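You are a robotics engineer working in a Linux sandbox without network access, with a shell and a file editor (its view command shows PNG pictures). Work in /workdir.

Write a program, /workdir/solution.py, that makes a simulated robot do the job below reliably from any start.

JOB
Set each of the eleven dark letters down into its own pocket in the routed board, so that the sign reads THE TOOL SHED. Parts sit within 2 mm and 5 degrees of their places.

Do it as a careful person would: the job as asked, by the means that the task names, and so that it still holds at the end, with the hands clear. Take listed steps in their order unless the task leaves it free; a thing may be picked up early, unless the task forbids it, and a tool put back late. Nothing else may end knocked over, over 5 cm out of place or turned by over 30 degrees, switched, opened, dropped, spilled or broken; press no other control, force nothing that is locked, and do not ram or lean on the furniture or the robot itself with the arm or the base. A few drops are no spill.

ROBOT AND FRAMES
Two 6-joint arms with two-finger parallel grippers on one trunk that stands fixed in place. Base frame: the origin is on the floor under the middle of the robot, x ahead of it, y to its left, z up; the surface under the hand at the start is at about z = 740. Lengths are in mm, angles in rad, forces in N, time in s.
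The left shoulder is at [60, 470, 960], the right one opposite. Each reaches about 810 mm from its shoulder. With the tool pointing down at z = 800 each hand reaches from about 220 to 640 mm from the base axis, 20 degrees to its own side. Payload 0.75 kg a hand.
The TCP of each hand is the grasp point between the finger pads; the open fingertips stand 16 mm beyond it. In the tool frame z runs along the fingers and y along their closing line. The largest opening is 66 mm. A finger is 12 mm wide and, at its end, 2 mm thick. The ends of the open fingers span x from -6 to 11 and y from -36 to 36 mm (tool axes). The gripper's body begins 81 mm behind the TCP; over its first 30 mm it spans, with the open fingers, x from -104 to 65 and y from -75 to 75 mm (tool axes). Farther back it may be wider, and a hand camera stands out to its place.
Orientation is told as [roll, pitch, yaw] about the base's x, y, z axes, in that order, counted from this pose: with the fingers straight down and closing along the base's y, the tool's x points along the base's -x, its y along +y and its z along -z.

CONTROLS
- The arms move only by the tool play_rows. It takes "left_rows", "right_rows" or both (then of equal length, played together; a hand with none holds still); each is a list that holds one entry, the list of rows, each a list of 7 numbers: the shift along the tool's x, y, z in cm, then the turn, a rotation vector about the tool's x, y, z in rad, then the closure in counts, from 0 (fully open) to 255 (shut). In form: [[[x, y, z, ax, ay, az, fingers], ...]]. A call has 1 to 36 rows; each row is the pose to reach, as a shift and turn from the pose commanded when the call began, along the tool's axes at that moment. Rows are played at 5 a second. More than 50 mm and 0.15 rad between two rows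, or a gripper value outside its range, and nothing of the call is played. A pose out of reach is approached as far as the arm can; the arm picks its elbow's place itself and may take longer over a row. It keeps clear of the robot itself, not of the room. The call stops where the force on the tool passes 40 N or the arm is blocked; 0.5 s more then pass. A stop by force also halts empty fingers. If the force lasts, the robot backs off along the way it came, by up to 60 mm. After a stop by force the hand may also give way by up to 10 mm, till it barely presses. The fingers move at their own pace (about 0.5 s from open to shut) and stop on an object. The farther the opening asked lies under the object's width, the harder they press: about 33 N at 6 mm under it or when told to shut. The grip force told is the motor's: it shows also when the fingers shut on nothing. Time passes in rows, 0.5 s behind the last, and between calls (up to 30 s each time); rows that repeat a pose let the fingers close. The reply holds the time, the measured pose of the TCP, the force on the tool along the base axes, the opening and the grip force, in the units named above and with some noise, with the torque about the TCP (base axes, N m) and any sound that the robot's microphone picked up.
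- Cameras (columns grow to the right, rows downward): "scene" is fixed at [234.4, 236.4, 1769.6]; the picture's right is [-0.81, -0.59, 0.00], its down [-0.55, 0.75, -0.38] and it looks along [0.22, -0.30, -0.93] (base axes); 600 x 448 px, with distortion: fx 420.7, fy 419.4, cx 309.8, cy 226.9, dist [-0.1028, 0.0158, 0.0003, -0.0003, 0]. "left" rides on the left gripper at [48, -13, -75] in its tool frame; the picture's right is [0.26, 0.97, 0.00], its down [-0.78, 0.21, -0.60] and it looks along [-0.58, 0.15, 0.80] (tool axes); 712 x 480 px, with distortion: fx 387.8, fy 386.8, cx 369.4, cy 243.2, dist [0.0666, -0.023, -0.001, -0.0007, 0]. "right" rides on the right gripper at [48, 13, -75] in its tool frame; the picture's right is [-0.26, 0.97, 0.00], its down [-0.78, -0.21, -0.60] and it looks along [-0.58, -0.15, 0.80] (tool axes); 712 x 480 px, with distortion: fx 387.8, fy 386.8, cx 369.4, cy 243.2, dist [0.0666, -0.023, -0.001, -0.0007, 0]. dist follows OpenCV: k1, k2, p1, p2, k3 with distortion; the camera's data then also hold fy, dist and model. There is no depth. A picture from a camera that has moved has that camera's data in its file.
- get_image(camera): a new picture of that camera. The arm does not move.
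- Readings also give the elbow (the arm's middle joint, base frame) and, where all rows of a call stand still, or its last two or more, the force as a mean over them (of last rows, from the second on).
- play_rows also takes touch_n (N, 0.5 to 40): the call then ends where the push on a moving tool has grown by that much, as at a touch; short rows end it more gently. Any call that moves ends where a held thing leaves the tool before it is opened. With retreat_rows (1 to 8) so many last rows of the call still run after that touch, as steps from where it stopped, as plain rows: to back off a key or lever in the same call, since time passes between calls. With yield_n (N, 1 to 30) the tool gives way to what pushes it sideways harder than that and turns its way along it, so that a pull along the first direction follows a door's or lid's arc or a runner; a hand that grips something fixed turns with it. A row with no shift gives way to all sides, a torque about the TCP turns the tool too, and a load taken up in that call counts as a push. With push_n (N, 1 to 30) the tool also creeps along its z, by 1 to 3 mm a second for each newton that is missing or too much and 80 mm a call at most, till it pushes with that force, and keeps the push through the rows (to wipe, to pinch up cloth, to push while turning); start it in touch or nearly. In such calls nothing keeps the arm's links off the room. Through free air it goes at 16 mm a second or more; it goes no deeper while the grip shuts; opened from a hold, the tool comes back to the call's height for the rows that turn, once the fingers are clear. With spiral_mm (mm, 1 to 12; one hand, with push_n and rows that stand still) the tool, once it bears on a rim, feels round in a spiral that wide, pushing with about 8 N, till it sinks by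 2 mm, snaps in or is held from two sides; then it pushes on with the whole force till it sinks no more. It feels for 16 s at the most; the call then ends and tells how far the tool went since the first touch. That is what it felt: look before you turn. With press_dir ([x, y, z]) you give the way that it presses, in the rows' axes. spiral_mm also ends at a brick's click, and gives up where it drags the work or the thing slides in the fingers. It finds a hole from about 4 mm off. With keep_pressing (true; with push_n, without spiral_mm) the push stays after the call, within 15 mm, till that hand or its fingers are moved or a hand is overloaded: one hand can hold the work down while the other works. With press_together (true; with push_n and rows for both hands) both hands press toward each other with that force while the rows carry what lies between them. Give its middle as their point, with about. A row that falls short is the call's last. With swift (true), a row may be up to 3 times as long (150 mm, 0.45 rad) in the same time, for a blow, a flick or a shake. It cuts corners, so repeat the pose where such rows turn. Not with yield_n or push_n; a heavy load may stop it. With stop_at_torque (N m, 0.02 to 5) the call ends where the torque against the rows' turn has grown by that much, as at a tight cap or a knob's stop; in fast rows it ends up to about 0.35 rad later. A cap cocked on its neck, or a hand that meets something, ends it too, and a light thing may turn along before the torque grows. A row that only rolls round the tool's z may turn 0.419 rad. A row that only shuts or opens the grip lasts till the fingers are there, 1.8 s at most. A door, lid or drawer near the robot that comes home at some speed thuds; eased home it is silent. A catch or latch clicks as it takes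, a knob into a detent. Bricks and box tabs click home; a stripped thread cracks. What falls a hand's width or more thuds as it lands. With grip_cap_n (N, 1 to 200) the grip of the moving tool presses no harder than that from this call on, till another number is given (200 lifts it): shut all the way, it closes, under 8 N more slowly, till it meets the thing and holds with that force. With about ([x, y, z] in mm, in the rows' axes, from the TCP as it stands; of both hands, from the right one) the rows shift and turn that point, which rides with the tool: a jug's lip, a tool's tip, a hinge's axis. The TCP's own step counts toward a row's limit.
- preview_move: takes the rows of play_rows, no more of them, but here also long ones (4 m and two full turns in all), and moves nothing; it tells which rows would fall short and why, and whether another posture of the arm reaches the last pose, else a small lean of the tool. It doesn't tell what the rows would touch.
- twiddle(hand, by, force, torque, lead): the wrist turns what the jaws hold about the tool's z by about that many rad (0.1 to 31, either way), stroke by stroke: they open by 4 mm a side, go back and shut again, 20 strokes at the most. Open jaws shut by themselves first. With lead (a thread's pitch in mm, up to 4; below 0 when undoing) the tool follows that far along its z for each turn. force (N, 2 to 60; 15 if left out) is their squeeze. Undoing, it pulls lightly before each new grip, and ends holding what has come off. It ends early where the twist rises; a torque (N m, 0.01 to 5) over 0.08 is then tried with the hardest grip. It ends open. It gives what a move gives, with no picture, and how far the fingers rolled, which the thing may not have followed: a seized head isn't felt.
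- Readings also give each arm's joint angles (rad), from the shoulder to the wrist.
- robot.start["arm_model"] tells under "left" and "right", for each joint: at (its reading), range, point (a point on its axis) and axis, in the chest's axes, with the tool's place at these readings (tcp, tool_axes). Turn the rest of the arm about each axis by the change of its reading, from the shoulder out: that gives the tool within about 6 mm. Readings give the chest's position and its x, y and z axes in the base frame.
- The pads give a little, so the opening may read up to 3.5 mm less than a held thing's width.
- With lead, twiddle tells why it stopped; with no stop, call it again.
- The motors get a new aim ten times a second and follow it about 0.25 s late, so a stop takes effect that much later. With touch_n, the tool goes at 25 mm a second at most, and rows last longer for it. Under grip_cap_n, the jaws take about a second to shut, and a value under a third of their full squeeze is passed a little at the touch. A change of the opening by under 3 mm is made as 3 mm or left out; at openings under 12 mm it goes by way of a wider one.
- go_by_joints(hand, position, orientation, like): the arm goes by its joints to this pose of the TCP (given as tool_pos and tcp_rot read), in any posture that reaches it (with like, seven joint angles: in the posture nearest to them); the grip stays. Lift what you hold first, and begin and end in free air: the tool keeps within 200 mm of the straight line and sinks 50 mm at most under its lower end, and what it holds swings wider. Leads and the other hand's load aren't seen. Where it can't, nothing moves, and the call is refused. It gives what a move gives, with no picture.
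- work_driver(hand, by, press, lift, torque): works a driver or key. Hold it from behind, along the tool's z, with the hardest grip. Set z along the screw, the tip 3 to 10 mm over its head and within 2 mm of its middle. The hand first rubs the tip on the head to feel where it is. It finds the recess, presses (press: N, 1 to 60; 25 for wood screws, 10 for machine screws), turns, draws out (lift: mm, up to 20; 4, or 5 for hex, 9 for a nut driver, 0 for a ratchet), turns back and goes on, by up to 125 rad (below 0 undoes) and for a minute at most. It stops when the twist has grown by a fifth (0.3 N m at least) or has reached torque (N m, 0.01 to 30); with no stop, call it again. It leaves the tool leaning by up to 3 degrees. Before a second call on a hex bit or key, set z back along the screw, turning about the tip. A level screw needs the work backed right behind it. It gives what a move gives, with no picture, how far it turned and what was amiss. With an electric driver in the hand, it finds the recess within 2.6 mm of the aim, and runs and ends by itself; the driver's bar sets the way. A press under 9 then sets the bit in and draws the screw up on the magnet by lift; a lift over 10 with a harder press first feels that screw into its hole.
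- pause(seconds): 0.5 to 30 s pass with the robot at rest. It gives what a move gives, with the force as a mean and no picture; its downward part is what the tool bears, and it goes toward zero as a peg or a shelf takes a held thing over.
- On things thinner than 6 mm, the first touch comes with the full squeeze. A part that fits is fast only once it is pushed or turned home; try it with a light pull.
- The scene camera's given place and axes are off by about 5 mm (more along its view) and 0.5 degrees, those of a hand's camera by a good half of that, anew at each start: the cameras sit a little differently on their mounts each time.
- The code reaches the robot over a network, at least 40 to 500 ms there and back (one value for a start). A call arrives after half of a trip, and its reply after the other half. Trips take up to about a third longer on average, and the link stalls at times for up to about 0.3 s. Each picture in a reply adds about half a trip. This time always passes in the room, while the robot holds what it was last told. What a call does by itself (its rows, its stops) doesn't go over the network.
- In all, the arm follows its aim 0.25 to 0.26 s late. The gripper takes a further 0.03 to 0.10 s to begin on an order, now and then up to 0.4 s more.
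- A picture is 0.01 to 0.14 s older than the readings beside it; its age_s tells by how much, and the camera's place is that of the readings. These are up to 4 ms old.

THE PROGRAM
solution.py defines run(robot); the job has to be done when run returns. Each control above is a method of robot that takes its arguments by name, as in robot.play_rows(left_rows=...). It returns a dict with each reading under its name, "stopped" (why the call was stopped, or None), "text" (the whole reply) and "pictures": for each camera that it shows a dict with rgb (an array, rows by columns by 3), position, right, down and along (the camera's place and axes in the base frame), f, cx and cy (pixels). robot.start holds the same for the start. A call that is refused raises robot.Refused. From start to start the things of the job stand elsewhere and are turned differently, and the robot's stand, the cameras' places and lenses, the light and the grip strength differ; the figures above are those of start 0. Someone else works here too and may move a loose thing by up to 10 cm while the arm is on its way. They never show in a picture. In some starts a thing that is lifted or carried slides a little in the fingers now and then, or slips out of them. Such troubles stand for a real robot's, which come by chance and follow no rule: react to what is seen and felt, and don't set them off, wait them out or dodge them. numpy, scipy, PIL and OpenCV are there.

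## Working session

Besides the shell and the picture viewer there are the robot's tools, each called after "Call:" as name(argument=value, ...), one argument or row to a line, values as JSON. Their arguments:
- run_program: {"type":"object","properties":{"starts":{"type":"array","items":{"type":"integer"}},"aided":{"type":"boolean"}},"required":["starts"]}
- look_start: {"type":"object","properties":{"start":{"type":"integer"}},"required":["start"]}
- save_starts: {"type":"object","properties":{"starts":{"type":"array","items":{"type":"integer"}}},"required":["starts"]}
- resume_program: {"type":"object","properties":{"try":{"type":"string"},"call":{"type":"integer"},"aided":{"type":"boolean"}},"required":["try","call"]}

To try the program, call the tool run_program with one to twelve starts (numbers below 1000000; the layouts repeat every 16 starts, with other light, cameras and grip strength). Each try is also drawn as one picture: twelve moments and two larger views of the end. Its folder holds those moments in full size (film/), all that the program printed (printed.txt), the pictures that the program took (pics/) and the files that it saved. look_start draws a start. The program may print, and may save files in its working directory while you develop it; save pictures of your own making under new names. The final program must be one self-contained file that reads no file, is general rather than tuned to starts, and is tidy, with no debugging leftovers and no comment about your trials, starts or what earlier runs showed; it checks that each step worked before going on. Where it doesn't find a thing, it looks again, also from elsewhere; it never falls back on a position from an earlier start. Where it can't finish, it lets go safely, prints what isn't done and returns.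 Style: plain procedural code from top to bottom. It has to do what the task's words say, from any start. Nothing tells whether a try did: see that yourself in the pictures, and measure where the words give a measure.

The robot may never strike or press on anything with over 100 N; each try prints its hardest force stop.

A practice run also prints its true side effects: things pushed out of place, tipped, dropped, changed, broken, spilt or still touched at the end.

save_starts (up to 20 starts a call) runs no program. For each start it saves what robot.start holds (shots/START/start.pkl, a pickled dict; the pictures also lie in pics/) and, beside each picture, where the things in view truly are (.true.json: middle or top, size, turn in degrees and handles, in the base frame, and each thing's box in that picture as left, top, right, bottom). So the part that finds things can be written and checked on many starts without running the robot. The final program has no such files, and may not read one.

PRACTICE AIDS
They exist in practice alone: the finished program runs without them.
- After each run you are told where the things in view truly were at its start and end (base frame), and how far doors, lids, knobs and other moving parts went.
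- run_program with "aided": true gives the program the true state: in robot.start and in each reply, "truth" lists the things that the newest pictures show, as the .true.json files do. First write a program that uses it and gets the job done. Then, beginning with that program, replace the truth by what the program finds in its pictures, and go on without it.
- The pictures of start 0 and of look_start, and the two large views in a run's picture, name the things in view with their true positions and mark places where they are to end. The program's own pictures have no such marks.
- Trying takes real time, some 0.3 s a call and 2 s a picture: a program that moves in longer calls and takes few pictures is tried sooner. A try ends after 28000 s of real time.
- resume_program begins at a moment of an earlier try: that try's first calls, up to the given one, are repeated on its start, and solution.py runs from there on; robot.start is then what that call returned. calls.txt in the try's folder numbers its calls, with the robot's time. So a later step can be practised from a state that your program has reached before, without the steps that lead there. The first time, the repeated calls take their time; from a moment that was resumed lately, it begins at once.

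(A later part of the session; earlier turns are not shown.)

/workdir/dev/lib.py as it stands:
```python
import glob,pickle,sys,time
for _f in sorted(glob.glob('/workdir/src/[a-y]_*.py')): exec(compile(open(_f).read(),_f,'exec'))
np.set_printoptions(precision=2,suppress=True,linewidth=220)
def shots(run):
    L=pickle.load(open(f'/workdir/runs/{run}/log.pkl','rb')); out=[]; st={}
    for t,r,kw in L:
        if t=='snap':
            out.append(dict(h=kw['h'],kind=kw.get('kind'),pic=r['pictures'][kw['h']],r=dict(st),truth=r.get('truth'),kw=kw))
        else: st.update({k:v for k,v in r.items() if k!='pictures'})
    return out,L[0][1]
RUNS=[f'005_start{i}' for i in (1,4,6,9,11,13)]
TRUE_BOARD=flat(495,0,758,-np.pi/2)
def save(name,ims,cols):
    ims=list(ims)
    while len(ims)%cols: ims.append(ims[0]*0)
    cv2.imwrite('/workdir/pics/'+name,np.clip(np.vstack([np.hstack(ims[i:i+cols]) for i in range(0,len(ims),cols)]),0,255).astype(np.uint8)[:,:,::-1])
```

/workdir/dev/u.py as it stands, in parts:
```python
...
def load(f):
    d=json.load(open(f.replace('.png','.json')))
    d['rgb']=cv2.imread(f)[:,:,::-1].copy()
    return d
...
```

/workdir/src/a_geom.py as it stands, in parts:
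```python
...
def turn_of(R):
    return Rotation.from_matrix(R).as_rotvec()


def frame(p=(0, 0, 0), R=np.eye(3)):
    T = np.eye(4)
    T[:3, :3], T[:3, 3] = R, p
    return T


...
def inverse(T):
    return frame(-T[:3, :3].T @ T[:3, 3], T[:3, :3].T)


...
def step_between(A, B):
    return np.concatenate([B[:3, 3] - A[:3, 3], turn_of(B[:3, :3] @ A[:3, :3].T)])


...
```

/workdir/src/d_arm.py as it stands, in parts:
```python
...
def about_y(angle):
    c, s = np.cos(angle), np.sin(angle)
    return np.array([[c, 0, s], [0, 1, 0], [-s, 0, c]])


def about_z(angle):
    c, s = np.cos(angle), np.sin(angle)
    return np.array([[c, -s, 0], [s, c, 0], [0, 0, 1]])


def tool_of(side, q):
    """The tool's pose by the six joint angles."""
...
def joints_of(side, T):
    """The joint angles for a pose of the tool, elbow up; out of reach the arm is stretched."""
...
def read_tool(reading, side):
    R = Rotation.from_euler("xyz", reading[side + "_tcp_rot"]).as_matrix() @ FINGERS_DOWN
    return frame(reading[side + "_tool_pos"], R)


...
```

```bash
cd /workdir; cat solution.py; cat dev/t12.py; cat dev/t9.py; cat dev/mont.py
```

```text
import numpy as np
from scipy.spatial.transform import Rotation as Rot
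DOWN=np.diag([-1.,1.,-1.])
def rv(v): return Rot.from_rotvec(v).as_matrix()
def logr(R): return Rot.from_matrix(R).as_rotvec()
def pose(r,h):
    return np.array(r[h+'_tool_pos'],float), Rot.from_euler('xyz',r[h+'_tcp_rot']).as_matrix()@DOWN
def ori(yaw,lean):
    return rv([0,0,np.radians(yaw)])@rv([0,-np.radians(lean),0])@DOWN
SH={'left':np.array([60,470,960.]),'right':np.array([60,-470,960.])}
UP=np.hypot(300,59.55); UA=np.arctan2(59.55,300); FORE=300.; HAND=199.8
def Ry(a): c,s=np.cos(a),np.sin(a); return np.array([[c,0,s],[0,1,0],[-s,0,c]])
def Rz(a): c,s=np.cos(a),np.sin(a); return np.array([[c,-s,0],[s,c,0],[0,0,1]])
def fk(h,q):
    A=Rz(q[0]); B=A@Ry(q[1]+q[2])
    w=SH[h]+A@Ry(q[1]+UA)[:,2]*UP+B[:,2]*FORE
    R=B@Rz(q[3])@Ry(q[4])@Rz(q[5])
    return w+HAND*R[:,2],R
def ik(h,p,R):
    w=p-HAND*R[:,2]-SH[h]; r=np.hypot(w[0],w[1]); d=np.linalg.norm(w)
    if d>=UP+FORE: return None
    e=np.arccos((d*d-UP*UP-FORE*FORE)/(2*UP*FORE))
    q2=np.arctan2(r,w[2])-np.arctan2(FORE*np.sin(e),UP+FORE*np.cos(e))-UA
    q=[np.arctan2(w[1],w[0]),q2,e+UA]
    M=(Rz(q[0])@Ry(q[1]+q[2])).T@R
    return np.array(q+[np.arctan2(M[1,2],M[0,2]),np.arccos(np.clip(M[2,2],-1,1)),np.arctan2(M[2,1],-M[2,0])])
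def joints(r,h):
    q=np.array(r[h+'_joint angles'])[[0,1,3,4,5,6]]
    return q*([-1,1,1,-1,1,-1] if h=='left' else 1)
import cv2, pickle, time
np.set_printoptions(precision=2,suppress=True,linewidth=200)
S={};LOG=[];CMD={}
def rec(tag,r,**kw):
    LOG.append((tag,{k:v for k,v in r.items()},kw))
    S['r']={**S.get('r',{}),**r}
    return r
def goj(robot,h,p,R):
    e=Rot.from_matrix(R@DOWN).as_euler('xyz')
    CMD[h]=(np.array(p,float),R)
    r=rec('goj',robot.go_by_joints(hand=h,position=list(map(float,p)),orientation=list(map(float,e))),h=h,cmd=CMD[h])
    return r
def play(robot,h,poses,g,**kw):
    p0,R0=CMD[h]
    rows=[[*map(float,R0.T@(p-p0)/10),*map(float,logr(R0.T@R)),g] for p,R in poses]
    CMD[h]=poses[-1]
    return rec('play',robot.play_rows(**{h+'_rows':[rows]},**kw),h=h,cmd=CMD[h])
def line(robot,h,p,R,g,step=25,astep=0.1,hold=0,**kw):
    p0,R0=CMD[h]; p=np.array(p,float); w=logr(R0.T@R)
    n=int(max(1,np.ceil(np.linalg.norm(p-p0)/step),np.ceil(np.linalg.norm(w)/astep)))
    return play(robot,h,[(p0+(p-p0)*k/n,R0@rv(w*k/n)) for k in range(1,n+1)]+[(p,R)]*hold,g,**kw)
def snap(robot,c): return rec('snap',robot.get_image(camera=c),h=c)
def show(h,tag=''):
    r=S['r']; p,R=pose(r,h); pc,Rc=CMD[h]
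    print(tag,h,'t',r['t'],'p-cmd',p-pc,'dq',(ik(h,p,R)-ik(h,pc,Rc))*1000,'F',r[h+'_ft_force'],r['stopped'])
LO=np.array([-3.05,-1.81,0.3,-3.05,0.2,-3.05]); HI=np.array([3.05,1.2,3.0,3.05,2.15,3.05])
def okq(q): return q is not None and (q>LO).all() and (q<HI).all()
def jmove(robot,h,p,R,g):
    q0=ik(h,*CMD[h]); q1=ik(h,np.array(p,float),R)
    zmin=min(CMD[h][0][2],p[2])
    n=2
    while True:
        ps=[fk(h,q0+(q1-q0)*k/n) for k in range(n+1)]
        if max(np.linalg.norm(a[0]-b[0]) for a,b in zip(ps,ps[1:]))<35 and max(np.linalg.norm(logr(a[1].T@b[1])) for a,b in zip(ps,ps[1:]))<0.13: break
        n+=1
    for i in range(1,n+1,20): play(robot,h,ps[i:i+20],g)
def run(robot):
    rec('start',robot.start)
    rng=np.random.default_rng(int(robot.start['left_tool_pos'][2]*10))
    goj(robot,'right',[300,-330,1000],ori(0,0))
    goj(robot,'left',[300,330,1000],ori(0,0))
    for h,s in (('left',1),('right',-1)):
        jmove(robot,h,[440,s*70,850],ori(0,-10),0)
        line(robot,h,[440,s*70,815],ori(0,-10),0)
        for g in (0,77,131,200,0):
            play(robot,h,[CMD[h]]*3,g); snap(robot,h); LOG[-1][2]['kind']='finger'
        line(robot,h,[440,s*70,860],ori(0,-10),0)
        n=0
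        while n<12:
            p=[rng.uniform(400,530),s*rng.uniform(20,170),rng.uniform(845,920)]; R=ori(rng.uniform(-150,150),rng.uniform(-35,25))
            if not okq(ik(h,np.array(p),R)): continue
            n+=1; jmove(robot,h,p,R,0); snap(robot,h); LOG[-1][2]['kind']='board'
        for p,y,l in (([340,s*120,900],0,-20),([360,s*300,900],0,-20),([480,s*320,900],0,-20),([590,s*320,900],0,-5),([640,s*320,880],0,15),([660,s*320,880],s*-140,-25)):
            if not okq(ik(h,np.array(p),ori(y,l))): print('no',p); continue
            jmove(robot,h,p,ori(y,l),0); snap(robot,h); LOG[-1][2]['kind']='survey'
        jmove(robot,h,[400,s*330,900],ori(0,0),0)
        T=[t for t in robot.start['truth'] if 'letter' in t['name'] and t['centre'][1]*s>0]
        for t in T:
            for k in range(60):
                R=ori(t['yaw']+90*rng.integers(4),rng.uniform(-30,35)); p=np.array(t['centre'])+[0,0,60]
                if okq(ik(h,p,R)) and okq(ik(h,p+[0,0,40],R)) and not (t['centre'][0]>640 and abs(t['centre'][1])<300 and R[0,2]<0.3):
                    jmove(robot,h,p+[0,0,40],R,0); line(robot,h,p,R,0); snap(robot,h); LOG[-1][2]['kind']='pre'; line(robot,h,p+[0,0,40],R,0)
                    break
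        jmove(robot,h,[300,s*330,1000],ori(0,0),0)
    snap(robot,'scene'); LOG[-1][2]['kind']='scene'
    pickle.dump(LOG,open('log.pkl','wb'))
from lib import *
rows=[]
for run in RUNS:
    L=pickle.load(open(f'/workdir/runs/{run}/log.pkl','rb')); prev={}
    for t,r,kw in L:
        if t in('play','goj'):
            h=kw['h']; qc=joints_of(h,frame(*kw['cmd'])); q=joints_of(h,read_tool(r,h))
            if h in prev and t=='play': rows.append((run,h,qc,q,qc-prev[h]))
            prev[h]=qc
def grav(q):
    R=tool_of('left',q)[:3,:3]; fore=about_z(q[0])@about_y(q[1]+q[2]); rad=about_z(q[0])[:,0]
    a5=(fore@about_z(q[3]))[:,1]
    return np.array([np.sin(q[1]+.196),np.sin(q[1]+q[2]),R[:,2]@rad,np.cross(R[:,2],[0,0,-1])@fore[:,2],np.cross(R[:,2],[0,0,-1])@a5])
G=np.array([grav(r[3]) for r in rows]); E=np.array([r[3]-r[2] for r in rows])*1000; D=np.array([r[4] for r in rows])
key=np.array([r[0]+r[1] for r in rows])
for j,cols in enumerate([[],[0,1,2],[1,2],[3],[4],[]]):
    m=abs(D[:,j])>(0.05 if j==1 else 0.03); s=np.sign(D[m,j])
    A=np.column_stack([G[m][:,cols],np.ones(m.sum()),s]+([s*G[m,0]] if j in(1,2) else []))
    x=np.linalg.lstsq(A,E[m,j],rcond=None)[0]; res=E[m,j]-A@x
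    print(j,m.sum(),x,'rms',res.std(),'per-arm fric',np.array([np.mean((res*s)[key[m]==k]) for k in sorted(set(key))]),'bias',np.array([np.mean(res[key[m]==k]) for k in sorted(set(key))]))
from lib import *
DS=pickle.load(open('ds.pkl','rb'))
def table_mask(v,B):
    u,w=np.meshgrid(np.arange(290,800,8.),np.arange(-460,460,8.))
    P=np.stack([u.ravel(),w.ravel(),np.full(u.size,740.)],1); b=carry(inverse(B),P)
    P=P[((abs(b[:,0])>215)|(abs(b[:,1])>115))&((P[:,0]<630)|(abs(P[:,1])>300))]
    px=project(v,P); return px[within(v['free'],px)]
R=[]
for i,d in enumerate(DS):
    if i%int(sys.argv[1]): continue
    v=make_view(d['pic'],d['pose']); v['free']=d['free']
    px=np.rint(table_mask(v,TRUE_BOARD)).astype(int)
    if len(px)<30: print('few'); continue
    hue=np.median(hues(v)[px[:,1],px[:,0]],0); lk=letter_likeness(v,hue)
    for t in d['all']:
        if 'letter' not in t['name']: continue
        if d['run']=='005_start9' and t['centre'][:2]==[647,260]: continue
        k=t['name'][0].upper(); T=flat(*t['centre'],np.radians(t['yaw']))
        seen=within(v['free'],project(v,carry(T,MODELS[k]['points']))).mean()
        if seen<0.75 or pixels_per_mm(v,T[:3,3])<1: continue
        t0=time.time(); f=identify(v,lk,T[:3,3]+[3,-4,0],740,FACE_UP,14)
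        if f is None: print(i,k,'none'); continue
        e=misfit(k,f['pose'],T); ok=f['kind']==k and e[0]<2.5 and e[1]<0.06
        ray=unit(T[:3,3]-v['pose'][:3,3])
        R.append((ok,f['score'],f['lead'],f['edges'],f['fill'],e[0],np.degrees(e[1]),f['scale'],seen,np.degrees(np.arccos(-ray[2])),time.time()-t0))
        if not ok or f['score']<0.7: print(i,d['run'],d['kind'],k,f['kind'],np.array(R[-1]))
R=np.array(R); print(len(R),R[:,0].mean()); print(np.percentile(R[R[:,0]>0],[1,5,50,95,99],axis=0))
import sys, cv2, numpy as np
out=sys.argv[1]; cols=int(sys.argv[2]); fs=sys.argv[3:]
ims=[]
for f in fs:
    im=cv2.imread(f); im=cv2.resize(im,(712,480)) if im.shape[:2]!=(480,712) else im
    cv2.putText(im,f.split('/')[-1],(5,470),0,0.6,(0,255,255),1)
    ims.append(im)
while len(ims)%cols: ims.append(ims[0]*0)
cv2.imwrite(out,np.vstack([np.hstack(ims[i:i+cols]) for i in range(0,len(ims),cols)]))
```

View /workdir/start0/pics/000_scene.png

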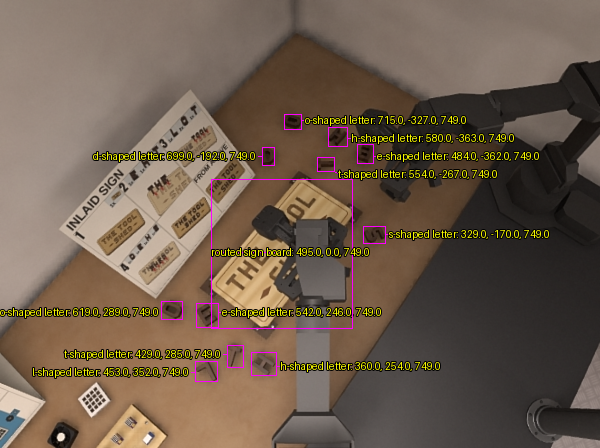

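```bash
cd /workdir; cat > dev/build.sh <<'EOF'
#!/bin/bash
# build.sh [experiment file]: concatenates the sources into solution.py
cd /workdir
if [ -n "$1" ]; then cat src/[a-y]_*.py $1 > solution.py; else cat src/[a-z]_*.py > solution.py; fi
python3 -m py_compile solution.py && wc -l solution.py
EOF
chmod +x dev/build.sh
cat > dev/x1.py <<'EOF'
import pickle
def ori(yaw,lean): return about_z(np.radians(yaw))@about_y(-np.radians(lean))@FINGERS_DOWN
def run(robot):
    np.set_printoptions(precision=2,suppress=True,linewidth=200)
    LOG=[]
    h='right'
    def goj(h,T):
        return robot.go_by_joints(hand=h,position=T[:3,3].tolist(),orientation=Rotation.from_matrix(T[:3,:3]@FINGERS_DOWN).as_euler('xyz').tolist())
    goj('left',frame([300,330,1000],ori(0,0)))
    st={}
    def play(qs,tag,**kw):
        T0=tool_of(h,st['aim']); rows=[]
        for q in qs:
            D=inverse(T0)@tool_of(h,q); rows.append([*(D[:3,3]/10).tolist(),*turn_of(D[:3,:3]).tolist(),0])
        r=robot.play_rows(**{h+'_rows':[rows]},**kw); st['aim']=qs[-1]
        q=joints_of(h,read_tool(r,h)); LOG.append((tag,qs[-1],q,r['t'],r[h+'_joint angles'],r[h+'_ft_force']))
        return r
    for k,T in enumerate([frame([500,-40,830],ori(180,-25))]):
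        q0=joints_of(h,T); print(q0)
        r=goj(h,T); st['aim']=q0; print(r['text'])
        step=np.array([0.5,1.5,1.5,1,1,1])*1e-3
        seq=list(range(0,20))+list(range(20,-20,-1))+list(range(-20,11))
        for i in seq: r=play([q0+i*step],'stair')
        print(r['text'])
        # wrist only
        for i in seq[::2]: play([q0+np.array([10*step[0],10*step[1],10*step[2],0,0,0])+i*step*np.array([0,0,0,.5,.5,.5])],'wrist')
        rng=np.random.default_rng(0)
        amp=np.array([8,35,25,8,12,12])*1e-3
        for n in range(8):
            q1=q0+rng.uniform(-1,1,6)*np.array([5,5,5,10,10,10])*1e-3
            play([q1+amp*(-1)**(i+n)*(1-i/10) for i in range(11)],'dither')
        pic=robot.get_image(camera=h)
    print(robot.preview_move(right_rows=[[[0,0,1,0,0,0,0]]]))
    pickle.dump(LOG,open('log.pkl','wb'))
EOF
dev/build.sh dev/x1.py
```

```text
668 solution.py
```

Call:
run_program(
  starts=[0,1],
  aided=true,
)

```text
start 0: the program crashed; ended at 111 s after 140 calls; force stops 0; side effects: none; picture: runs/006_start0/film.png
truly, at the start (base frame, mm): t-shaped letter middle [554.0, -267.0, 749.0], turned -52.0 degrees; h-shaped letter middle [360.0, 254.0, 749.0], turned -86.0 degrees; e-shaped letter middle [484.0, -362.0, 749.0], turned 14.0 degrees; t-shaped letter middle [429.0, 285.0, 749.0], turned -158.0 degrees; o-shaped letter middle [619.0, 289.0, 749.0], turned -77.0 degrees; o-shaped letter middle [715.0, -327.0, 749.0], turned -73.0 degrees; l-shaped letter middle [453.0, 352.0, 749.0], turned 67.0 degrees; s-shaped letter middle [329.0, -170.0, 749.0], turned -34.0 degrees; h-shaped letter middle [580.0, -363.0, 749.0], turned -2.0 degrees; e-shaped letter middle [542.0, 246.0, 749.0], turned -109.0 degrees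; d-shaped letter middle [699.0, -192.0, 749.0], turned -140.0 degrees; routed sign board middle [495.0, 0.0, 749.0], turned -90.0 degrees
truly, at the end (base frame, mm): t-shaped letter middle [554.0, -267.0, 749.0], turned -52.0 degrees; h-shaped letter middle [360.0, 254.0, 749.0], turned -86.0 degrees; e-shaped letter middle [484.0, -362.0, 749.0], turned 14.0 degrees; t-shaped letter middle [429.0, 285.0, 749.0], turned -158.0 degrees; o-shaped letter middle [619.0, 289.0, 749.0], turned -77.0 degrees; o-shaped letter middle [715.0, -327.0, 749.0], turned -73.0 degrees; l-shaped letter middle [453.0, 352.0, 749.0], turned 67.0 degrees; s-shaped letter middle [329.0, -170.0, 749.0], turned -34.0 degrees; h-shaped letter middle [580.0, -363.0, 749.0], turned -2.0 degrees; e-shaped letter middle [542.0, 246.0, 749.0], turned -109.0 degrees; d-shaped letter middle [699.0, -192.0, 749.0], turned -140.0 degrees; routed sign board middle [495.0, 0.0, 749.0], turned -90.0 degrees; leaflet middle [779.0, 88.0, 873.0], turned -87.0 degrees; radio module middle [463.0, 537.0, 758.0], turned -90.0 degrees; motor driver middle [463.0, 582.0, 760.0], turned -90.0 degrees; motor driver middle [517.0, 537.0, 760.0], turned -90.0 degrees
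[ 0.88  0.9   0.98 -0.39  1.02 -2.09]
t: 4.9
left_tool_pos: [300.1, 329.5, 993.0]
left_tcp_rot: [0.012, 0.025, 0.0]
left_ft_force: [7.8, -5.0, 3.5]
left_wrist_torque: [0.15, 0.25, 0.06]
left_finger_gap: 65.9
left_grasp_force: 0.0
left_joint angles: [0.529, -0.22, 0.0, 2.037, 0.002, 1.353, 0.529]
left_elbow: [54.1, 474.2, 1265.8]
right_tool_pos: [496.6, -44.5, 820.9]
right_tcp_rot: [0.016, 0.419, -3.142]
right_ft_force: [-9.8, -12.3, 2.2]
right_wrist_torque: [-0.15, 0.23, -0.17]
right_finger_gap: 65.9
right_grasp_force: 0.1
right_joint angles: [0.878, 0.902, 0.0, 0.995, -0.391, 1.014, -2.093]
right_elbow: [233.9, -260.0, 1099.0]
chest position: [0.0, -0.2, 960.0]
chest axes: [[1.0, 0.0, 0.0], [0.0, 1.0, 0.0], [0.0, 0.0, 1.0]]
t: 75.3
left_tool_pos: [299.2, 330.5, 994.8]
left_tcp_rot: [0.007, 0.016, 0.002]
left_ft_force: [0.4, -1.2, -0.1]
left_wrist_torque: [-0.02, 0.01, 0.02]
left_finger_gap: 65.9
left_grasp_force: 0.0
left_joint angles: [0.527, -0.232, 0.0, 2.042, 0.002, 1.349, 0.527]
left_elbow: [50.0, 475.9, 1265.9]
right_tool_pos: [489.8, -46.2, 808.1]
right_tcp_rot: [0.035, 0.396, -3.138]
right_ft_force: [-3.8, -5.2, 1.9]
right_wrist_torque: [0.16, -0.07, 0.06]
right_finger_gap: 65.9
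right_grasp_force: 0.0
right_joint angles: [0.885, 0.918, 0.0, 1.002, -0.384, 1.021, -2.086]
right_elbow: [234.0, -257.9, 1094.7]
right joints allow a turn about the tool's z of: [5.061, -0.873]
chest position: [0.0, -0.2, 960.0]
chest axes: [[1.0, 0.0, 0.0], [0.0, 1.0, 0.0], [0.0, 0.0, 1.0]]
Traceback (most recent call last):
  File "solution.py", line 665, in run
    play([q1+amp*(-1)**(i+n)*(1-i/10) for i in range(11)],'dither')
    ~~~~^^^^^^^^^^^^^^^^^^^^^^^^^^^^^^^^^^^^^^^^^^^^^^^^^^^^^^^^^^^
  File "solution.py", line 649, in play
    r=robot.play_rows(**{h+'_rows':[rows]},**kw); st['aim']=qs[-1]
Refused: row 2 steps farther than a row can; nothing moved

start 1: the program crashed; ended at 111 s after 140 calls; force stops 0; side effects: none; picture: runs/006_start1/film.png
truly, at the start (base frame, mm): t-shaped letter middle [533.0, -281.0, 749.0], turned -85.0 degrees; h-shaped letter middle [407.0, 276.0, 749.0], turned -135.0 degrees; e-shaped letter middle [457.0, -379.0, 749.0], turned -27.0 degrees; t-shaped letter middle [490.0, 353.0, 749.0], turned 172.0 degrees; o-shaped letter middle [664.0, 285.0, 749.0], turned -42.0 degrees; o-shaped letter middle [682.0, -369.0, 749.0], turned -135.0 degrees; l-shaped letter middle [397.0, 383.0, 749.0], turned 100.0 degrees; s-shaped letter middle [454.0, -278.0, 749.0], turned -84.0 degrees; h-shaped letter middle [567.0, -373.0, 749.0], turned 32.0 degrees; e-shaped letter middle [552.0, 256.0, 749.0], turned -123.0 degrees; d-shaped letter middle [612.0, -273.0, 749.0], turned -154.0 degrees; routed sign board middle [495.0, 0.0, 749.0], turned -90.0 degrees
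truly, at the end (base frame, mm): t-shaped letter middle [533.0, -281.0, 749.0], turned -85.0 degrees; h-shaped letter middle [407.0, 276.0, 749.0], turned -135.0 degrees; t-shaped letter middle [490.0, 353.0, 749.0], turned 172.0 degrees; o-shaped letter middle [664.0, 285.0, 749.0], turned -42.0 degrees; o-shaped letter middle [682.0, -369.0, 749.0], turned -135.0 degrees; l-shaped letter middle [397.0, 383.0, 749.0], turned 100.0 degrees; h-shaped letter middle [567.0, -373.0, 749.0], turned 32.0 degrees; e-shaped letter middle [552.0, 256.0, 749.0], turned -123.0 degrees; d-shaped letter middle [612.0, -273.0, 749.0], turned -154.0 degrees; routed sign board middle [495.0, 0.0, 749.0], turned -90.0 degrees; leaflet middle [791.0, -66.0, 873.0], turned -95.0 degrees; radio module middle [463.0, 538.0, 758.0], turned -90.0 degrees; motor driver middle [517.0, 538.0, 760.0], turned -90.0 degrees; motor driver middle [517.0, 583.0, 760.0], turned -90.0 degrees
[ 0.88  0.9   0.98 -0.39  1.02 -2.09]
t: 4.8
left_tool_pos: [300.3, 329.9, 993.1]
left_tcp_rot: [0.016, 0.026, 0.0]
left_ft_force: [7.8, -5.3, 1.6]
left_wrist_torque: [0.16, 0.23, 0.03]
left_finger_gap: 66.0
left_grasp_force: 0.0
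left_joint angles: [0.527, -0.218, 0.0, 2.033, 0.0, 1.358, 0.527]
left_elbow: [54.1, 472.9, 1266.0]
right_tool_pos: [497.6, -45.0, 821.7]
right_tcp_rot: [0.017, 0.419, 3.134]
right_ft_force: [-9.8, -12.4, 2.6]
right_wrist_torque: [-0.21, 0.24, -0.19]
right_finger_gap: 66.0
right_grasp_force: 0.0
right_joint angles: [0.878, 0.904, 0.0, 0.988, -0.391, 1.023, -2.087]
right_elbow: [234.0, -259.9, 1098.9]
chest position: [-0.0, -0.0, 959.9]
chest axes: [[1.0, 0.0, 0.0], [0.0, 1.0, 0.0], [0.0, 0.0, 1.0]]
t: 75.8
left_tool_pos: [299.1, 330.4, 995.5]
left_tcp_rot: [0.009, 0.017, 0.0]
left_ft_force: [0.6, 0.2, -0.1]
left_wrist_torque: [0.0, 0.02, 0.0]
left_finger_gap: 66.0
left_grasp_force: 0.1
left_joint angles: [0.527, -0.23, 0.0, 2.039, 0.002, 1.354, 0.525]
left_elbow: [51.0, 475.0, 1266.2]
right_tool_pos: [490.5, -45.1, 810.5]
right_tcp_rot: [0.026, 0.397, 3.14]
right_ft_force: [-2.7, -3.5, 3.2]
right_wrist_torque: [0.29, -0.11, 0.1]
right_finger_gap: 66.0
right_grasp_force: 0.0
right_joint angles: [0.883, 0.916, 0.0, 0.998, -0.38, 1.023, -2.086]
right_elbow: [234.0, -258.0, 1096.1]
right joints allow a turn about the tool's z of: [5.061, -0.873]
chest position: [-0.0, -0.0, 959.9]
chest axes: [[1.0, 0.0, 0.0], [0.0, 1.0, 0.0], [0.0, 0.0, 1.0]]
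Traceback (most recent call last):
  File "solution.py", line 665, in run
    play([q1+amp*(-1)**(i+n)*(1-i/10) for i in range(11)],'dither')
    ~~~~^^^^^^^^^^^^^^^^^^^^^^^^^^^^^^^^^^^^^^^^^^^^^^^^^^^^^^^^^^^
  File "solution.py", line 649, in play
    r=robot.play_rows(**{h+'_rows':[rows]},**kw); st['aim']=qs[-1]
Refused: row 2 steps farther than a row can; nothing moved
```

```bash
cd /workdir; python3 - <<'EOF'
s=open('dev/x1.py').read()
a=s.index("        # wrist only"); b=s.index("        pic=robot")
s=s[:a]+'''        rng=np.random.default_rng(0)
        amp=np.array([6,25,18,6,10,10])*1e-3
        for n in range(4):
            q1=q0+rng.uniform(-1,1,6)*np.array([5,5,5,10,10,10])*1e-3
            play([q1+amp*(-1)**(i+n)*(1-i/10) for i in range(11)],'dither')
            play([q1],'dither2')
        for sg in (1,-1):
            q1=q0+sg*np.array([20,-40,40,20,20,20])*1e-3
            play([(q1+st['aim'])/2,q1],'far')
            play([(q1+q0)/2,q0],'creep')
            for i in range(12): play([q0]*(1 if i<6 else 15),'creep')
'''+s[b:]
s=s.replace("print(r['text'])","pass")
open('dev/x1.py','w').write(s)
EOF
dev/build.sh dev/x1.py
```

```text
672 solution.py
```

Call:
run_program(
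  starts=[0],
  aided=true,
)

```text
start 0: the program ran to its end; ended at 146 s after 131 calls; force stops 0; side effects: none; picture: runs/007_start0/film.png
truly, at the start (base frame, mm): t-shaped letter middle [554.0, -267.0, 749.0], turned -52.0 degrees; h-shaped letter middle [360.0, 254.0, 749.0], turned -86.0 degrees; e-shaped letter middle [484.0, -362.0, 749.0], turned 14.0 degrees; t-shaped letter middle [429.0, 285.0, 749.0], turned -158.0 degrees; o-shaped letter middle [619.0, 289.0, 749.0], turned -77.0 degrees; o-shaped letter middle [715.0, -327.0, 749.0], turned -73.0 degrees; l-shaped letter middle [453.0, 352.0, 749.0], turned 67.0 degrees; s-shaped letter middle [329.0, -170.0, 749.0], turned -34.0 degrees; h-shaped letter middle [580.0, -363.0, 749.0], turned -2.0 degrees; e-shaped letter middle [542.0, 246.0, 749.0], turned -109.0 degrees; d-shaped letter middle [699.0, -192.0, 749.0], turned -140.0 degrees; routed sign board middle [495.0, 0.0, 749.0], turned -90.0 degrees
truly, at the end (base frame, mm): t-shaped letter middle [554.0, -267.0, 749.0], turned -52.0 degrees; h-shaped letter middle [360.0, 254.0, 749.0], turned -86.0 degrees; e-shaped letter middle [484.0, -362.0, 749.0], turned 14.0 degrees; t-shaped letter middle [429.0, 285.0, 749.0], turned -158.0 degrees; o-shaped letter middle [619.0, 289.0, 749.0], turned -77.0 degrees; o-shaped letter middle [715.0, -327.0, 749.0], turned -73.0 degrees; l-shaped letter middle [453.0, 352.0, 749.0], turned 67.0 degrees; s-shaped letter middle [329.0, -170.0, 749.0], turned -34.0 degrees; h-shaped letter middle [580.0, -363.0, 749.0], turned -2.0 degrees; e-shaped letter middle [542.0, 246.0, 749.0], turned -109.0 degrees; d-shaped letter middle [699.0, -192.0, 749.0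], turned -140.0 degrees; routed sign board middle [495.0, 0.0, 749.0], turned -90.0 degrees; leaflet middle [779.0, 88.0, 873.0], turned -87.0 degrees; radio module middle [463.0, 537.0, 758.0], turned -90.0 degrees; motor driver middle [463.0, 582.0, 760.0], turned -90.0 degrees; motor driver middle [517.0, 537.0, 760.0], turned -90.0 degrees
[ 0.88  0.9   0.98 -0.39  1.02 -2.09]
{'stopped': None, 'text': 'every row is in reach', 'every row is in reach': '', 'truth': [{'name': 't-shaped letter', 'centre': [554.0, -267.0, 749.0], 'size': [32.0, 46.0, 18.0], 'yaw': -52.0, 'tilt': 0, 'foot_top_z': [740.0, 758.0]}, {'name': 'h-shaped letter', 'centre': [360.0, 254.0, 749.0], 'size': [32.0, 46.0, 18.0], 'yaw': -86.0, 'tilt': 0, 'foot_top_z': [740.0, 758.0]}, {'name': 'e-shaped letter', 'centre': [484.0, -362.0, 749.0], 'size': [32.0, 46.0, 18.0], 'yaw': 14.0, 'tilt': 0, 'foot_top_z': [740.0, 758.0]}, {'name': 't-shaped letter', 'centre': [429.0, 285.0, 749.0], 'size': [32.0, 46.0, 18.0], 'yaw': -158.0, 'tilt': 0, 'foot_top_z': [740.0, 758.0]}, {'name': 'o-shaped letter', 'centre': [619.0, 289.0, 749.0], 'size': [32.0, 46.0, 18.0], 'yaw': -77.0, 'tilt': 0, 'foot_top_z': [740.0, 758.0]}, {'name': 'o-shaped letter', 'centre': [715.0, -327.0, 749.0], 'size': [32.0, 46.0, 18.0], 'yaw': -73.0, 'tilt': 0, 'foot_top_z': [740.0, 758.0]}, {'name': 'l-shaped letter', 'centre': [453.0, 352.0, 749.0], 'size': [32.0, 46.0, 18.0], 'yaw': 67.0, 'tilt': 0, 'foot_top_z': [740.0, 758.0]}, {'name': 's-shaped letter', 'centre': [329.0, -170.0, 749.0], 'size': [32.0, 46.0, 18.0], 'yaw': -34.0, 'tilt': 0, 'foot_top_z': [740.0, 758.0]}, {'name': 'h-shaped letter', 'centre': [580.0, -363.0, 749.0], 'size': [32.0, 46.0, 18.0], 'yaw': -2.0, 'tilt': 0, 'foot_top_z': [740.0, 758.0]}, {'name': 'e-shaped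 letter', 'centre': [542.0, 246.0, 749.0], 'size': [32.0, 46.0, 18.0], 'yaw': -109.0, 'tilt': 0, 'foot_top_z': [740.0, 758.0]}, {'name': 'd-shaped letter', 'centre': [699.0, -192.0, 749.0], 'size': [32.0, 46.0, 18.0], 'yaw': -140.0, 'tilt': 0, 'foot_top_z': [740.0, 758.0]}, {'name': 'routed sign board', 'centre': [495.0, 0.0, 749.0], 'size': [380.0, 180.0, 18.0], 'yaw': -90.0, 'tilt': 0, 'foot_top_z': [740.0, 758.0]}, {'name': 'leaflet', 'centre': [779.0, 88.0, 873.0], 'size': [420.0, 193.0, 265.0], 'yaw': -87.0, 'tilt': 0, 'foot_top_z': [740.0, 1005.0]}, {'name': 'radio module', 'centre': [463.0, 537.0, 758.0], 'size': [25.0, 16.0, 20.0], 'yaw': -90.0, 'tilt': 0, 'foot_top_z': [748.0, 768.0]}, {'name': 'motor driver', 'centre': [463.0, 582.0, 760.0], 'size': [16.0, 22.0, 24.0], 'yaw': -90.0, 'tilt': 0, 'foot_top_z': [748.0, 772.0]}, {'name': 'motor driver', 'centre': [517.0, 537.0, 760.0], 'size': [16.0, 22.0, 24.0], 'yaw': -90.0, 'tilt': 0, 'foot_top_z': [748.0, 772.0]}], 'pictures': {}}
```

```bash
cd /workdir/dev; cat > p1.py <<'EOF'
from lib import *
import matplotlib; matplotlib.use('Agg'); import matplotlib.pyplot as plt
L=pickle.load(open('/workdir/runs/007_start0/log.pkl','rb'))
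S=[l for l in L if l[0]=='stair']; q0=S[0][1]
fig,ax=plt.subplots(3,6,figsize=(18,10))
for j in range(6):
    ax[0,j].plot([(l[1]-q0)[j]*1e3 for l in S],[(l[2]-q0)[j]*1e3 for l in S],'.-'); ax[0,j].grid()
    ax[1,j].plot([(l[2]-l[1])[j]*1e3 for l in L if l[0].startswith('dith')],'.-'); ax[1,j].grid()
    C=[l for l in L if l[0]=='creep']
    for k in (0,13): ax[2,j].plot([l[3]-C[k][3] for l in C[k:k+13]],[(l[2]-l[1])[j]*1e3 for l in C[k:k+13]],'.-')
    ax[2,j].grid()
plt.tight_layout(); plt.savefig('/workdir/pics/p1.png',dpi=80)
EOF
python3 p1.py
```

```text
Traceback (most recent call last):
  File "/workdir/dev/p1.py", line 2, in <module>
    import matplotlib; matplotlib.use('Agg'); import matplotlib.pyplot as plt
    ^^^^^^^^^^^^^^^^^
ModuleNotFoundError: No module named 'matplotlib'
```

```bash
cd /workdir/dev; cat >> lib.py <<'EOF'
def plot(series,w=300,h=260,title=''):
    im=np.full((h,w,3),255,np.uint8); X=np.concatenate([np.asarray(s[0],float) for s in series]); Y=np.concatenate([np.asarray(s[1],float) for s in series])
    x0,x1,y0,y1=X.min(),X.max()+1e-9,Y.min(),Y.max()+1e-9
    for (x,y),c in zip(series,[(200,0,0),(0,0,200),(0,140,0),(150,100,0),(150,0,150),(0,140,140)]*9):
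        P=np.column_stack([35+(np.asarray(x)-x0)/(x1-x0)*(w-45),h-20-(np.asarray(y)-y0)/(y1-y0)*(h-40)]).astype(np.int32)
        cv2.polylines(im,[P],False,c,1,cv2.LINE_AA)
        for p in P: cv2.circle(im,tuple(map(int,p)),1,c,-1)
    for t,p in (('%.1f'%y1,(0,22)),('%.1f'%y0,(0,h-20)),('%.1f'%x0,(30,h-4)),('%.1f'%x1,(w-45,h-4)),(title,(w//2-30,12))): cv2.putText(im,t,p,0,0.4,(0,0,0),1,cv2.LINE_AA)
    return im
EOF
cat > p1.py <<'EOF'
from lib import *
L=pickle.load(open('/workdir/runs/007_start0/log.pkl','rb'))
S=[l for l in L if l[0]=='stair']; q0=S[0][1]; ims=[]
for j in range(6): ims.append(plot([([(l[1]-q0)[j]*1e3 for l in S],[(l[2]-q0)[j]*1e3 for l in S])],title=f'j{j}'))
D=[l for l in L if l[0].startswith('dith')]
for j in range(6): ims.append(plot([(range(len(D)),[(l[2]-l[1])[j]*1e3 for l in D])]))
C=[l for l in L if l[0]=='creep']
for j in range(6): ims.append(plot([([l[3]-C[k][3] for l in C[k:k+13]],[(l[2]-l[1])[j]*1e3 for l in C[k:k+13]]) for k in (0,13)]))
save('p1.png',ims,6)
EOF
python3 p1.py
```

```text
(no output)
```

View /workdir/pics/p1.png

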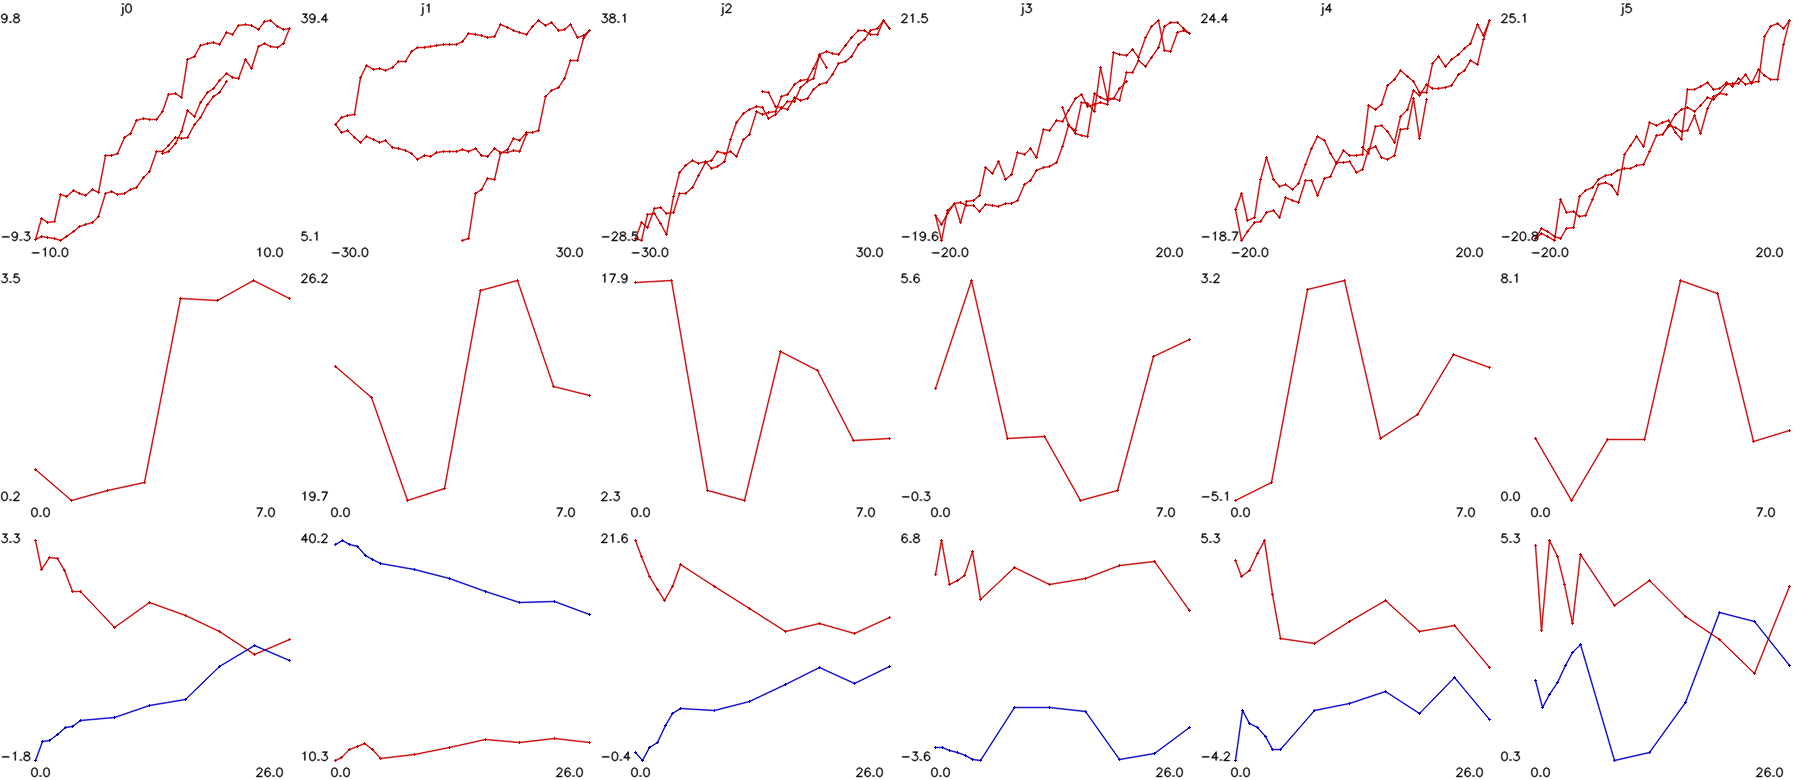

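```bash
cd /workdir/dev; cat > p1.py <<'EOF'
from lib import *
L=pickle.load(open('/workdir/runs/007_start0/log.pkl','rb'))
L=[(l[0],l[1],np.array(l[4])[[0,1,3,4,5,6]],l[3],l[2]) for l in L]
S=[l for l in L if l[0]=='stair']; q0=S[0][1]; ims=[]
for j in range(6): ims.append(plot([([(l[1]-q0)[j]*1e3 for l in S],[(l[2]-q0)[j]*1e3 for l in S])],title=f'j{j}'))
D=[l for l in L if l[0].startswith('dith')]
for j in range(6): ims.append(plot([(range(len(D)),[(l[2]-l[1])[j]*1e3 for l in D])]))
C=[l for l in L if l[0]=='creep']
for j in range(6): ims.append(plot([([l[3]-C[k][3] for l in C[k:k+13]],[(l[2]-l[1])[j]*1e3 for l in C[k:k+13]]) for k in (0,13)]))
save('p1.png',ims,6)
d=np.array([step_between(tool_of('right',l[2]),tool_of('right',l[4])) for l in L]); print(d.mean(0),d[:,:3].std(0),d[:,3:].std(0)*1e3)
print(np.array([tool_of('right',l[4])[:3,3] for l in C]))
print([l[3] for l in S[:5]])
EOF
python3 p1.py
```

```text
[-0.08  0.    0.01  0.    0.   -0.  ] [0.3  0.29 0.35] [0.9  0.82 1.01]
[[492.8 -44.6 816. ]
 [493.2 -44.3 816.3]
 [493.6 -44.1 816.4]
 [493.7 -44.  816.5]
 [493.9 -44.  816.6]
 [494.  -43.9 816.7]
 [494.2 -44.1 816.9]
 [494.7 -43.9 817.2]
 [494.8 -43.5 817.4]
 [495.1 -43.4 817.4]
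 [495.2 -43.4 817.4]
 [495.5 -43.5 817.4]
 [495.6 -43.5 817.4]
 [497.9 -44.7 806.1]
 [497.6 -44.8 805.9]
 [497.5 -44.9 805.9]
 [497.4 -44.9 805.9]
 [497.2 -45.  806.1]
 [497.1 -45.1 806.1]
 [497.  -45.1 806.2]
 [496.6 -45.  806.6]
 [496.4 -45.  807. ]
 [496.2 -45.2 807.5]
 [496.1 -45.1 808. ]
 [496.  -44.8 808.4]
 [496.  -44.7 808.9]]
[5.7, 6.4, 7.2, 8.0, 8.8]
```

View /workdir/pics/p1.png

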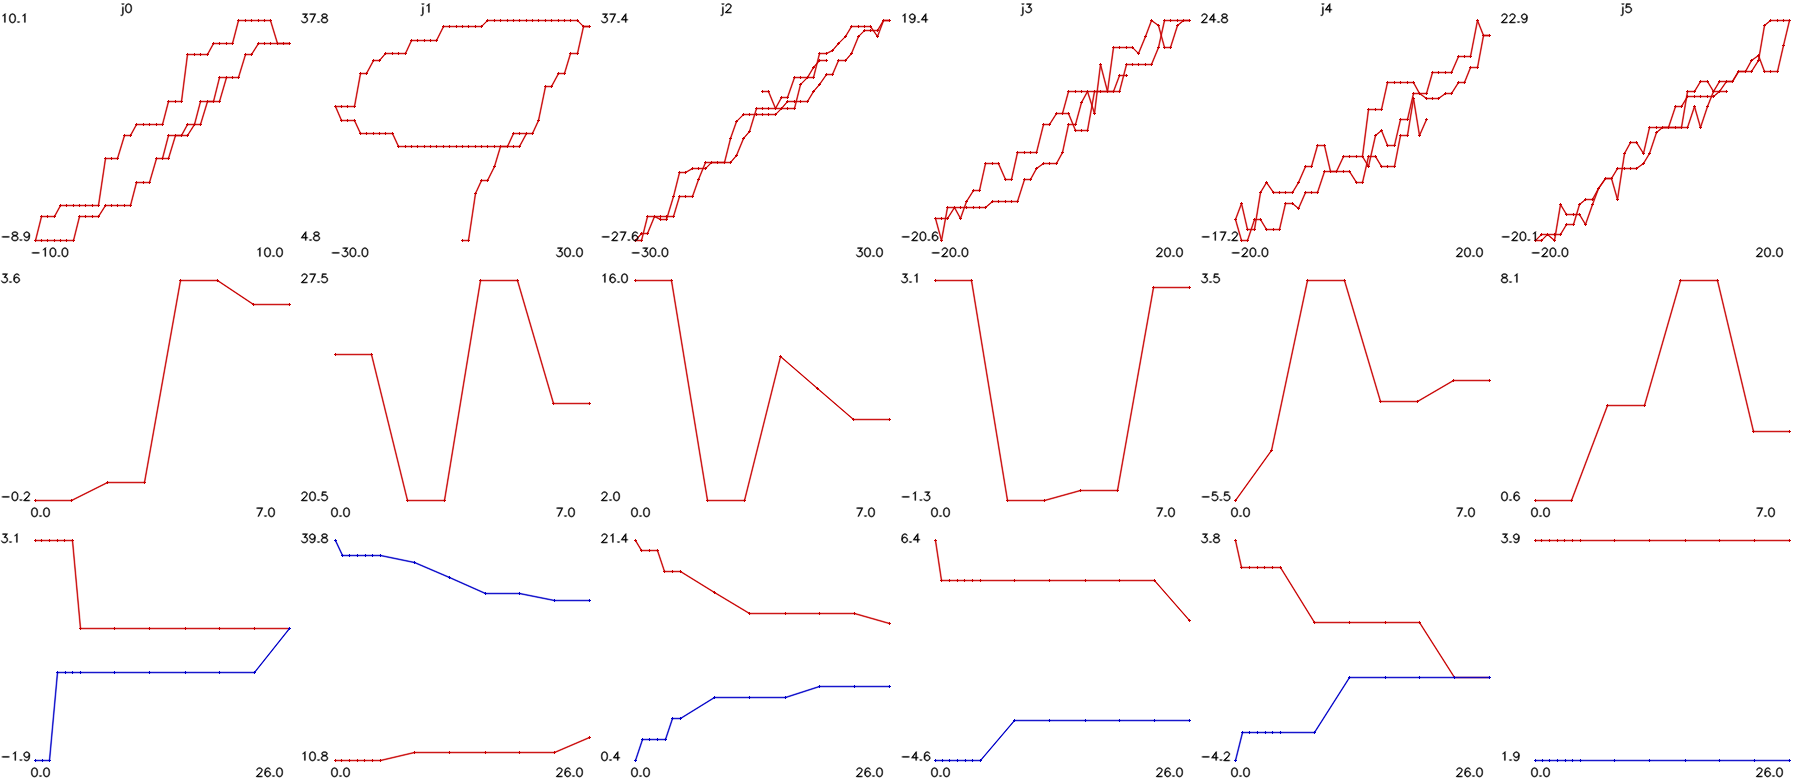

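```bash
cd /workdir; python3 - <<'EOF'
s=open('dev/x1.py').read()
a=s.index("        step=np"); b=s.index("    pickle.dump")
s=s[:a]+'''        robot.pause(seconds=20)
        for i in range(8): play([q0+(i%2)*1e-5*np.ones(6)],'tiny')
        seq=list(range(0,14))+list(range(14,-14,-1))+list(range(-14,1))
        for j,d in ((5,2),(4,1),(3,1),(0,0.6)):
            for i in seq: play([q0+np.eye(6)[j]*d*1e-3*i],f'j{j}')
'''+s[b:]
s=s.replace("LOG.append((tag,qs[-1],q,r['t'],r[h+'_joint angles'],r[h+'_ft_force']))","LOG.append((tag,qs[-1],q,r['t'],r[h+'_joint angles'],r[h+'_ft_force'],r[h+'_tool_pos']))")
open('dev/x1.py','w').write(s)
EOF
dev/build.sh dev/x1.py
```

```text
660 solution.py
```

Call:
run_program(
  starts=[0],
  aided=true,
)

```text
start 0: the program ran to its end; ended at 208 s after 239 calls; force stops 0; side effects: none; picture: runs/008_start0/film.png
truly, at the start (base frame, mm): t-shaped letter middle [554.0, -267.0, 749.0], turned -52.0 degrees; h-shaped letter middle [360.0, 254.0, 749.0], turned -86.0 degrees; e-shaped letter middle [484.0, -362.0, 749.0], turned 14.0 degrees; t-shaped letter middle [429.0, 285.0, 749.0], turned -158.0 degrees; o-shaped letter middle [619.0, 289.0, 749.0], turned -77.0 degrees; o-shaped letter middle [715.0, -327.0, 749.0], turned -73.0 degrees; l-shaped letter middle [453.0, 352.0, 749.0], turned 67.0 degrees; s-shaped letter middle [329.0, -170.0, 749.0], turned -34.0 degrees; h-shaped letter middle [580.0, -363.0, 749.0], turned -2.0 degrees; e-shaped letter middle [542.0, 246.0, 749.0], turned -109.0 degrees; d-shaped letter middle [699.0, -192.0, 749.0], turned -140.0 degrees; routed sign board middle [495.0, 0.0, 749.0], turned -90.0 degrees
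truly, at the end (base frame, mm): t-shaped letter middle [554.0, -267.0, 749.0], turned -52.0 degrees; h-shaped letter middle [360.0, 254.0, 749.0], turned -86.0 degrees; e-shaped letter middle [484.0, -362.0, 749.0], turned 14.0 degrees; t-shaped letter middle [429.0, 285.0, 749.0], turned -158.0 degrees; o-shaped letter middle [619.0, 289.0, 749.0], turned -77.0 degrees; o-shaped letter middle [715.0, -327.0, 749.0], turned -73.0 degrees; l-shaped letter middle [453.0, 352.0, 749.0], turned 67.0 degrees; s-shaped letter middle [329.0, -170.0, 749.0], turned -34.0 degrees; h-shaped letter middle [580.0, -363.0, 749.0], turned -2.0 degrees; e-shaped letter middle [542.0, 246.0, 749.0], turned -109.0 degrees; d-shaped letter middle [699.0, -192.0, 749.0], turned -140.0 degrees; routed sign board middle [495.0, 0.0, 749.0], turned -90.0 degrees; leaflet middle [779.0, 88.0, 873.0], turned -87.0 degrees; radio module middle [463.0, 537.0, 758.0], turned -90.0 degrees; motor driver middle [463.0, 582.0, 760.0], turned -90.0 degrees; motor driver middle [517.0, 537.0, 760.0], turned -90.0 degrees
[ 0.88  0.9   0.98 -0.39  1.02 -2.09]
```

```bash
cd /workdir/dev; cat > p1.py <<'EOF'
from lib import *
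L=pickle.load(open('/workdir/runs/008_start0/log.pkl','rb'))
L=[(l[0],l[1],np.array(l[4])[[0,1,3,4,5,6]],l[3],l[6]) for l in L]
q0=L[0][1]; ims=[]
for l in L[:8]: print((l[2]-q0)*1e3,l[4])
for k in (5,4,3,0):
    S=[l for l in L if l[0]==f'j{k}']
    for j in range(6): ims.append(plot([([(l[1]-q0)[k]*1e3 for l in S],[(l[2]-q0)[j]*1e3 for l in S])],h=220,title=f'j{j} vs c{k}'))
save('p1.png',ims,6)
EOF
python3 p1.py
```

```text
[ 0.12 15.8   0.45  2.42  5.78  5.88] [498.0, -42.8, 819.7]
[ 0.12 15.8   0.45  2.42  5.78  5.88] [498.0, -42.8, 819.6]
[ 0.12 15.8   0.45  2.42  5.78  5.88] [498.0, -42.8, 819.5]
[ 0.12 15.8   0.45  2.42  5.78  5.88] [498.0, -42.8, 819.4]
[ 0.12 17.8   0.45  2.42  5.78  5.88] [498.0, -42.8, 819.4]
[ 0.12 17.8   0.45  2.42  5.78  5.88] [498.0, -42.8, 819.3]
[ 0.12 17.8  -0.55  2.42  5.78  5.88] [498.0, -42.9, 819.3]
[ 0.12 17.8  -0.55  2.42  5.78  5.88] [498.0, -42.9, 819.2]
```

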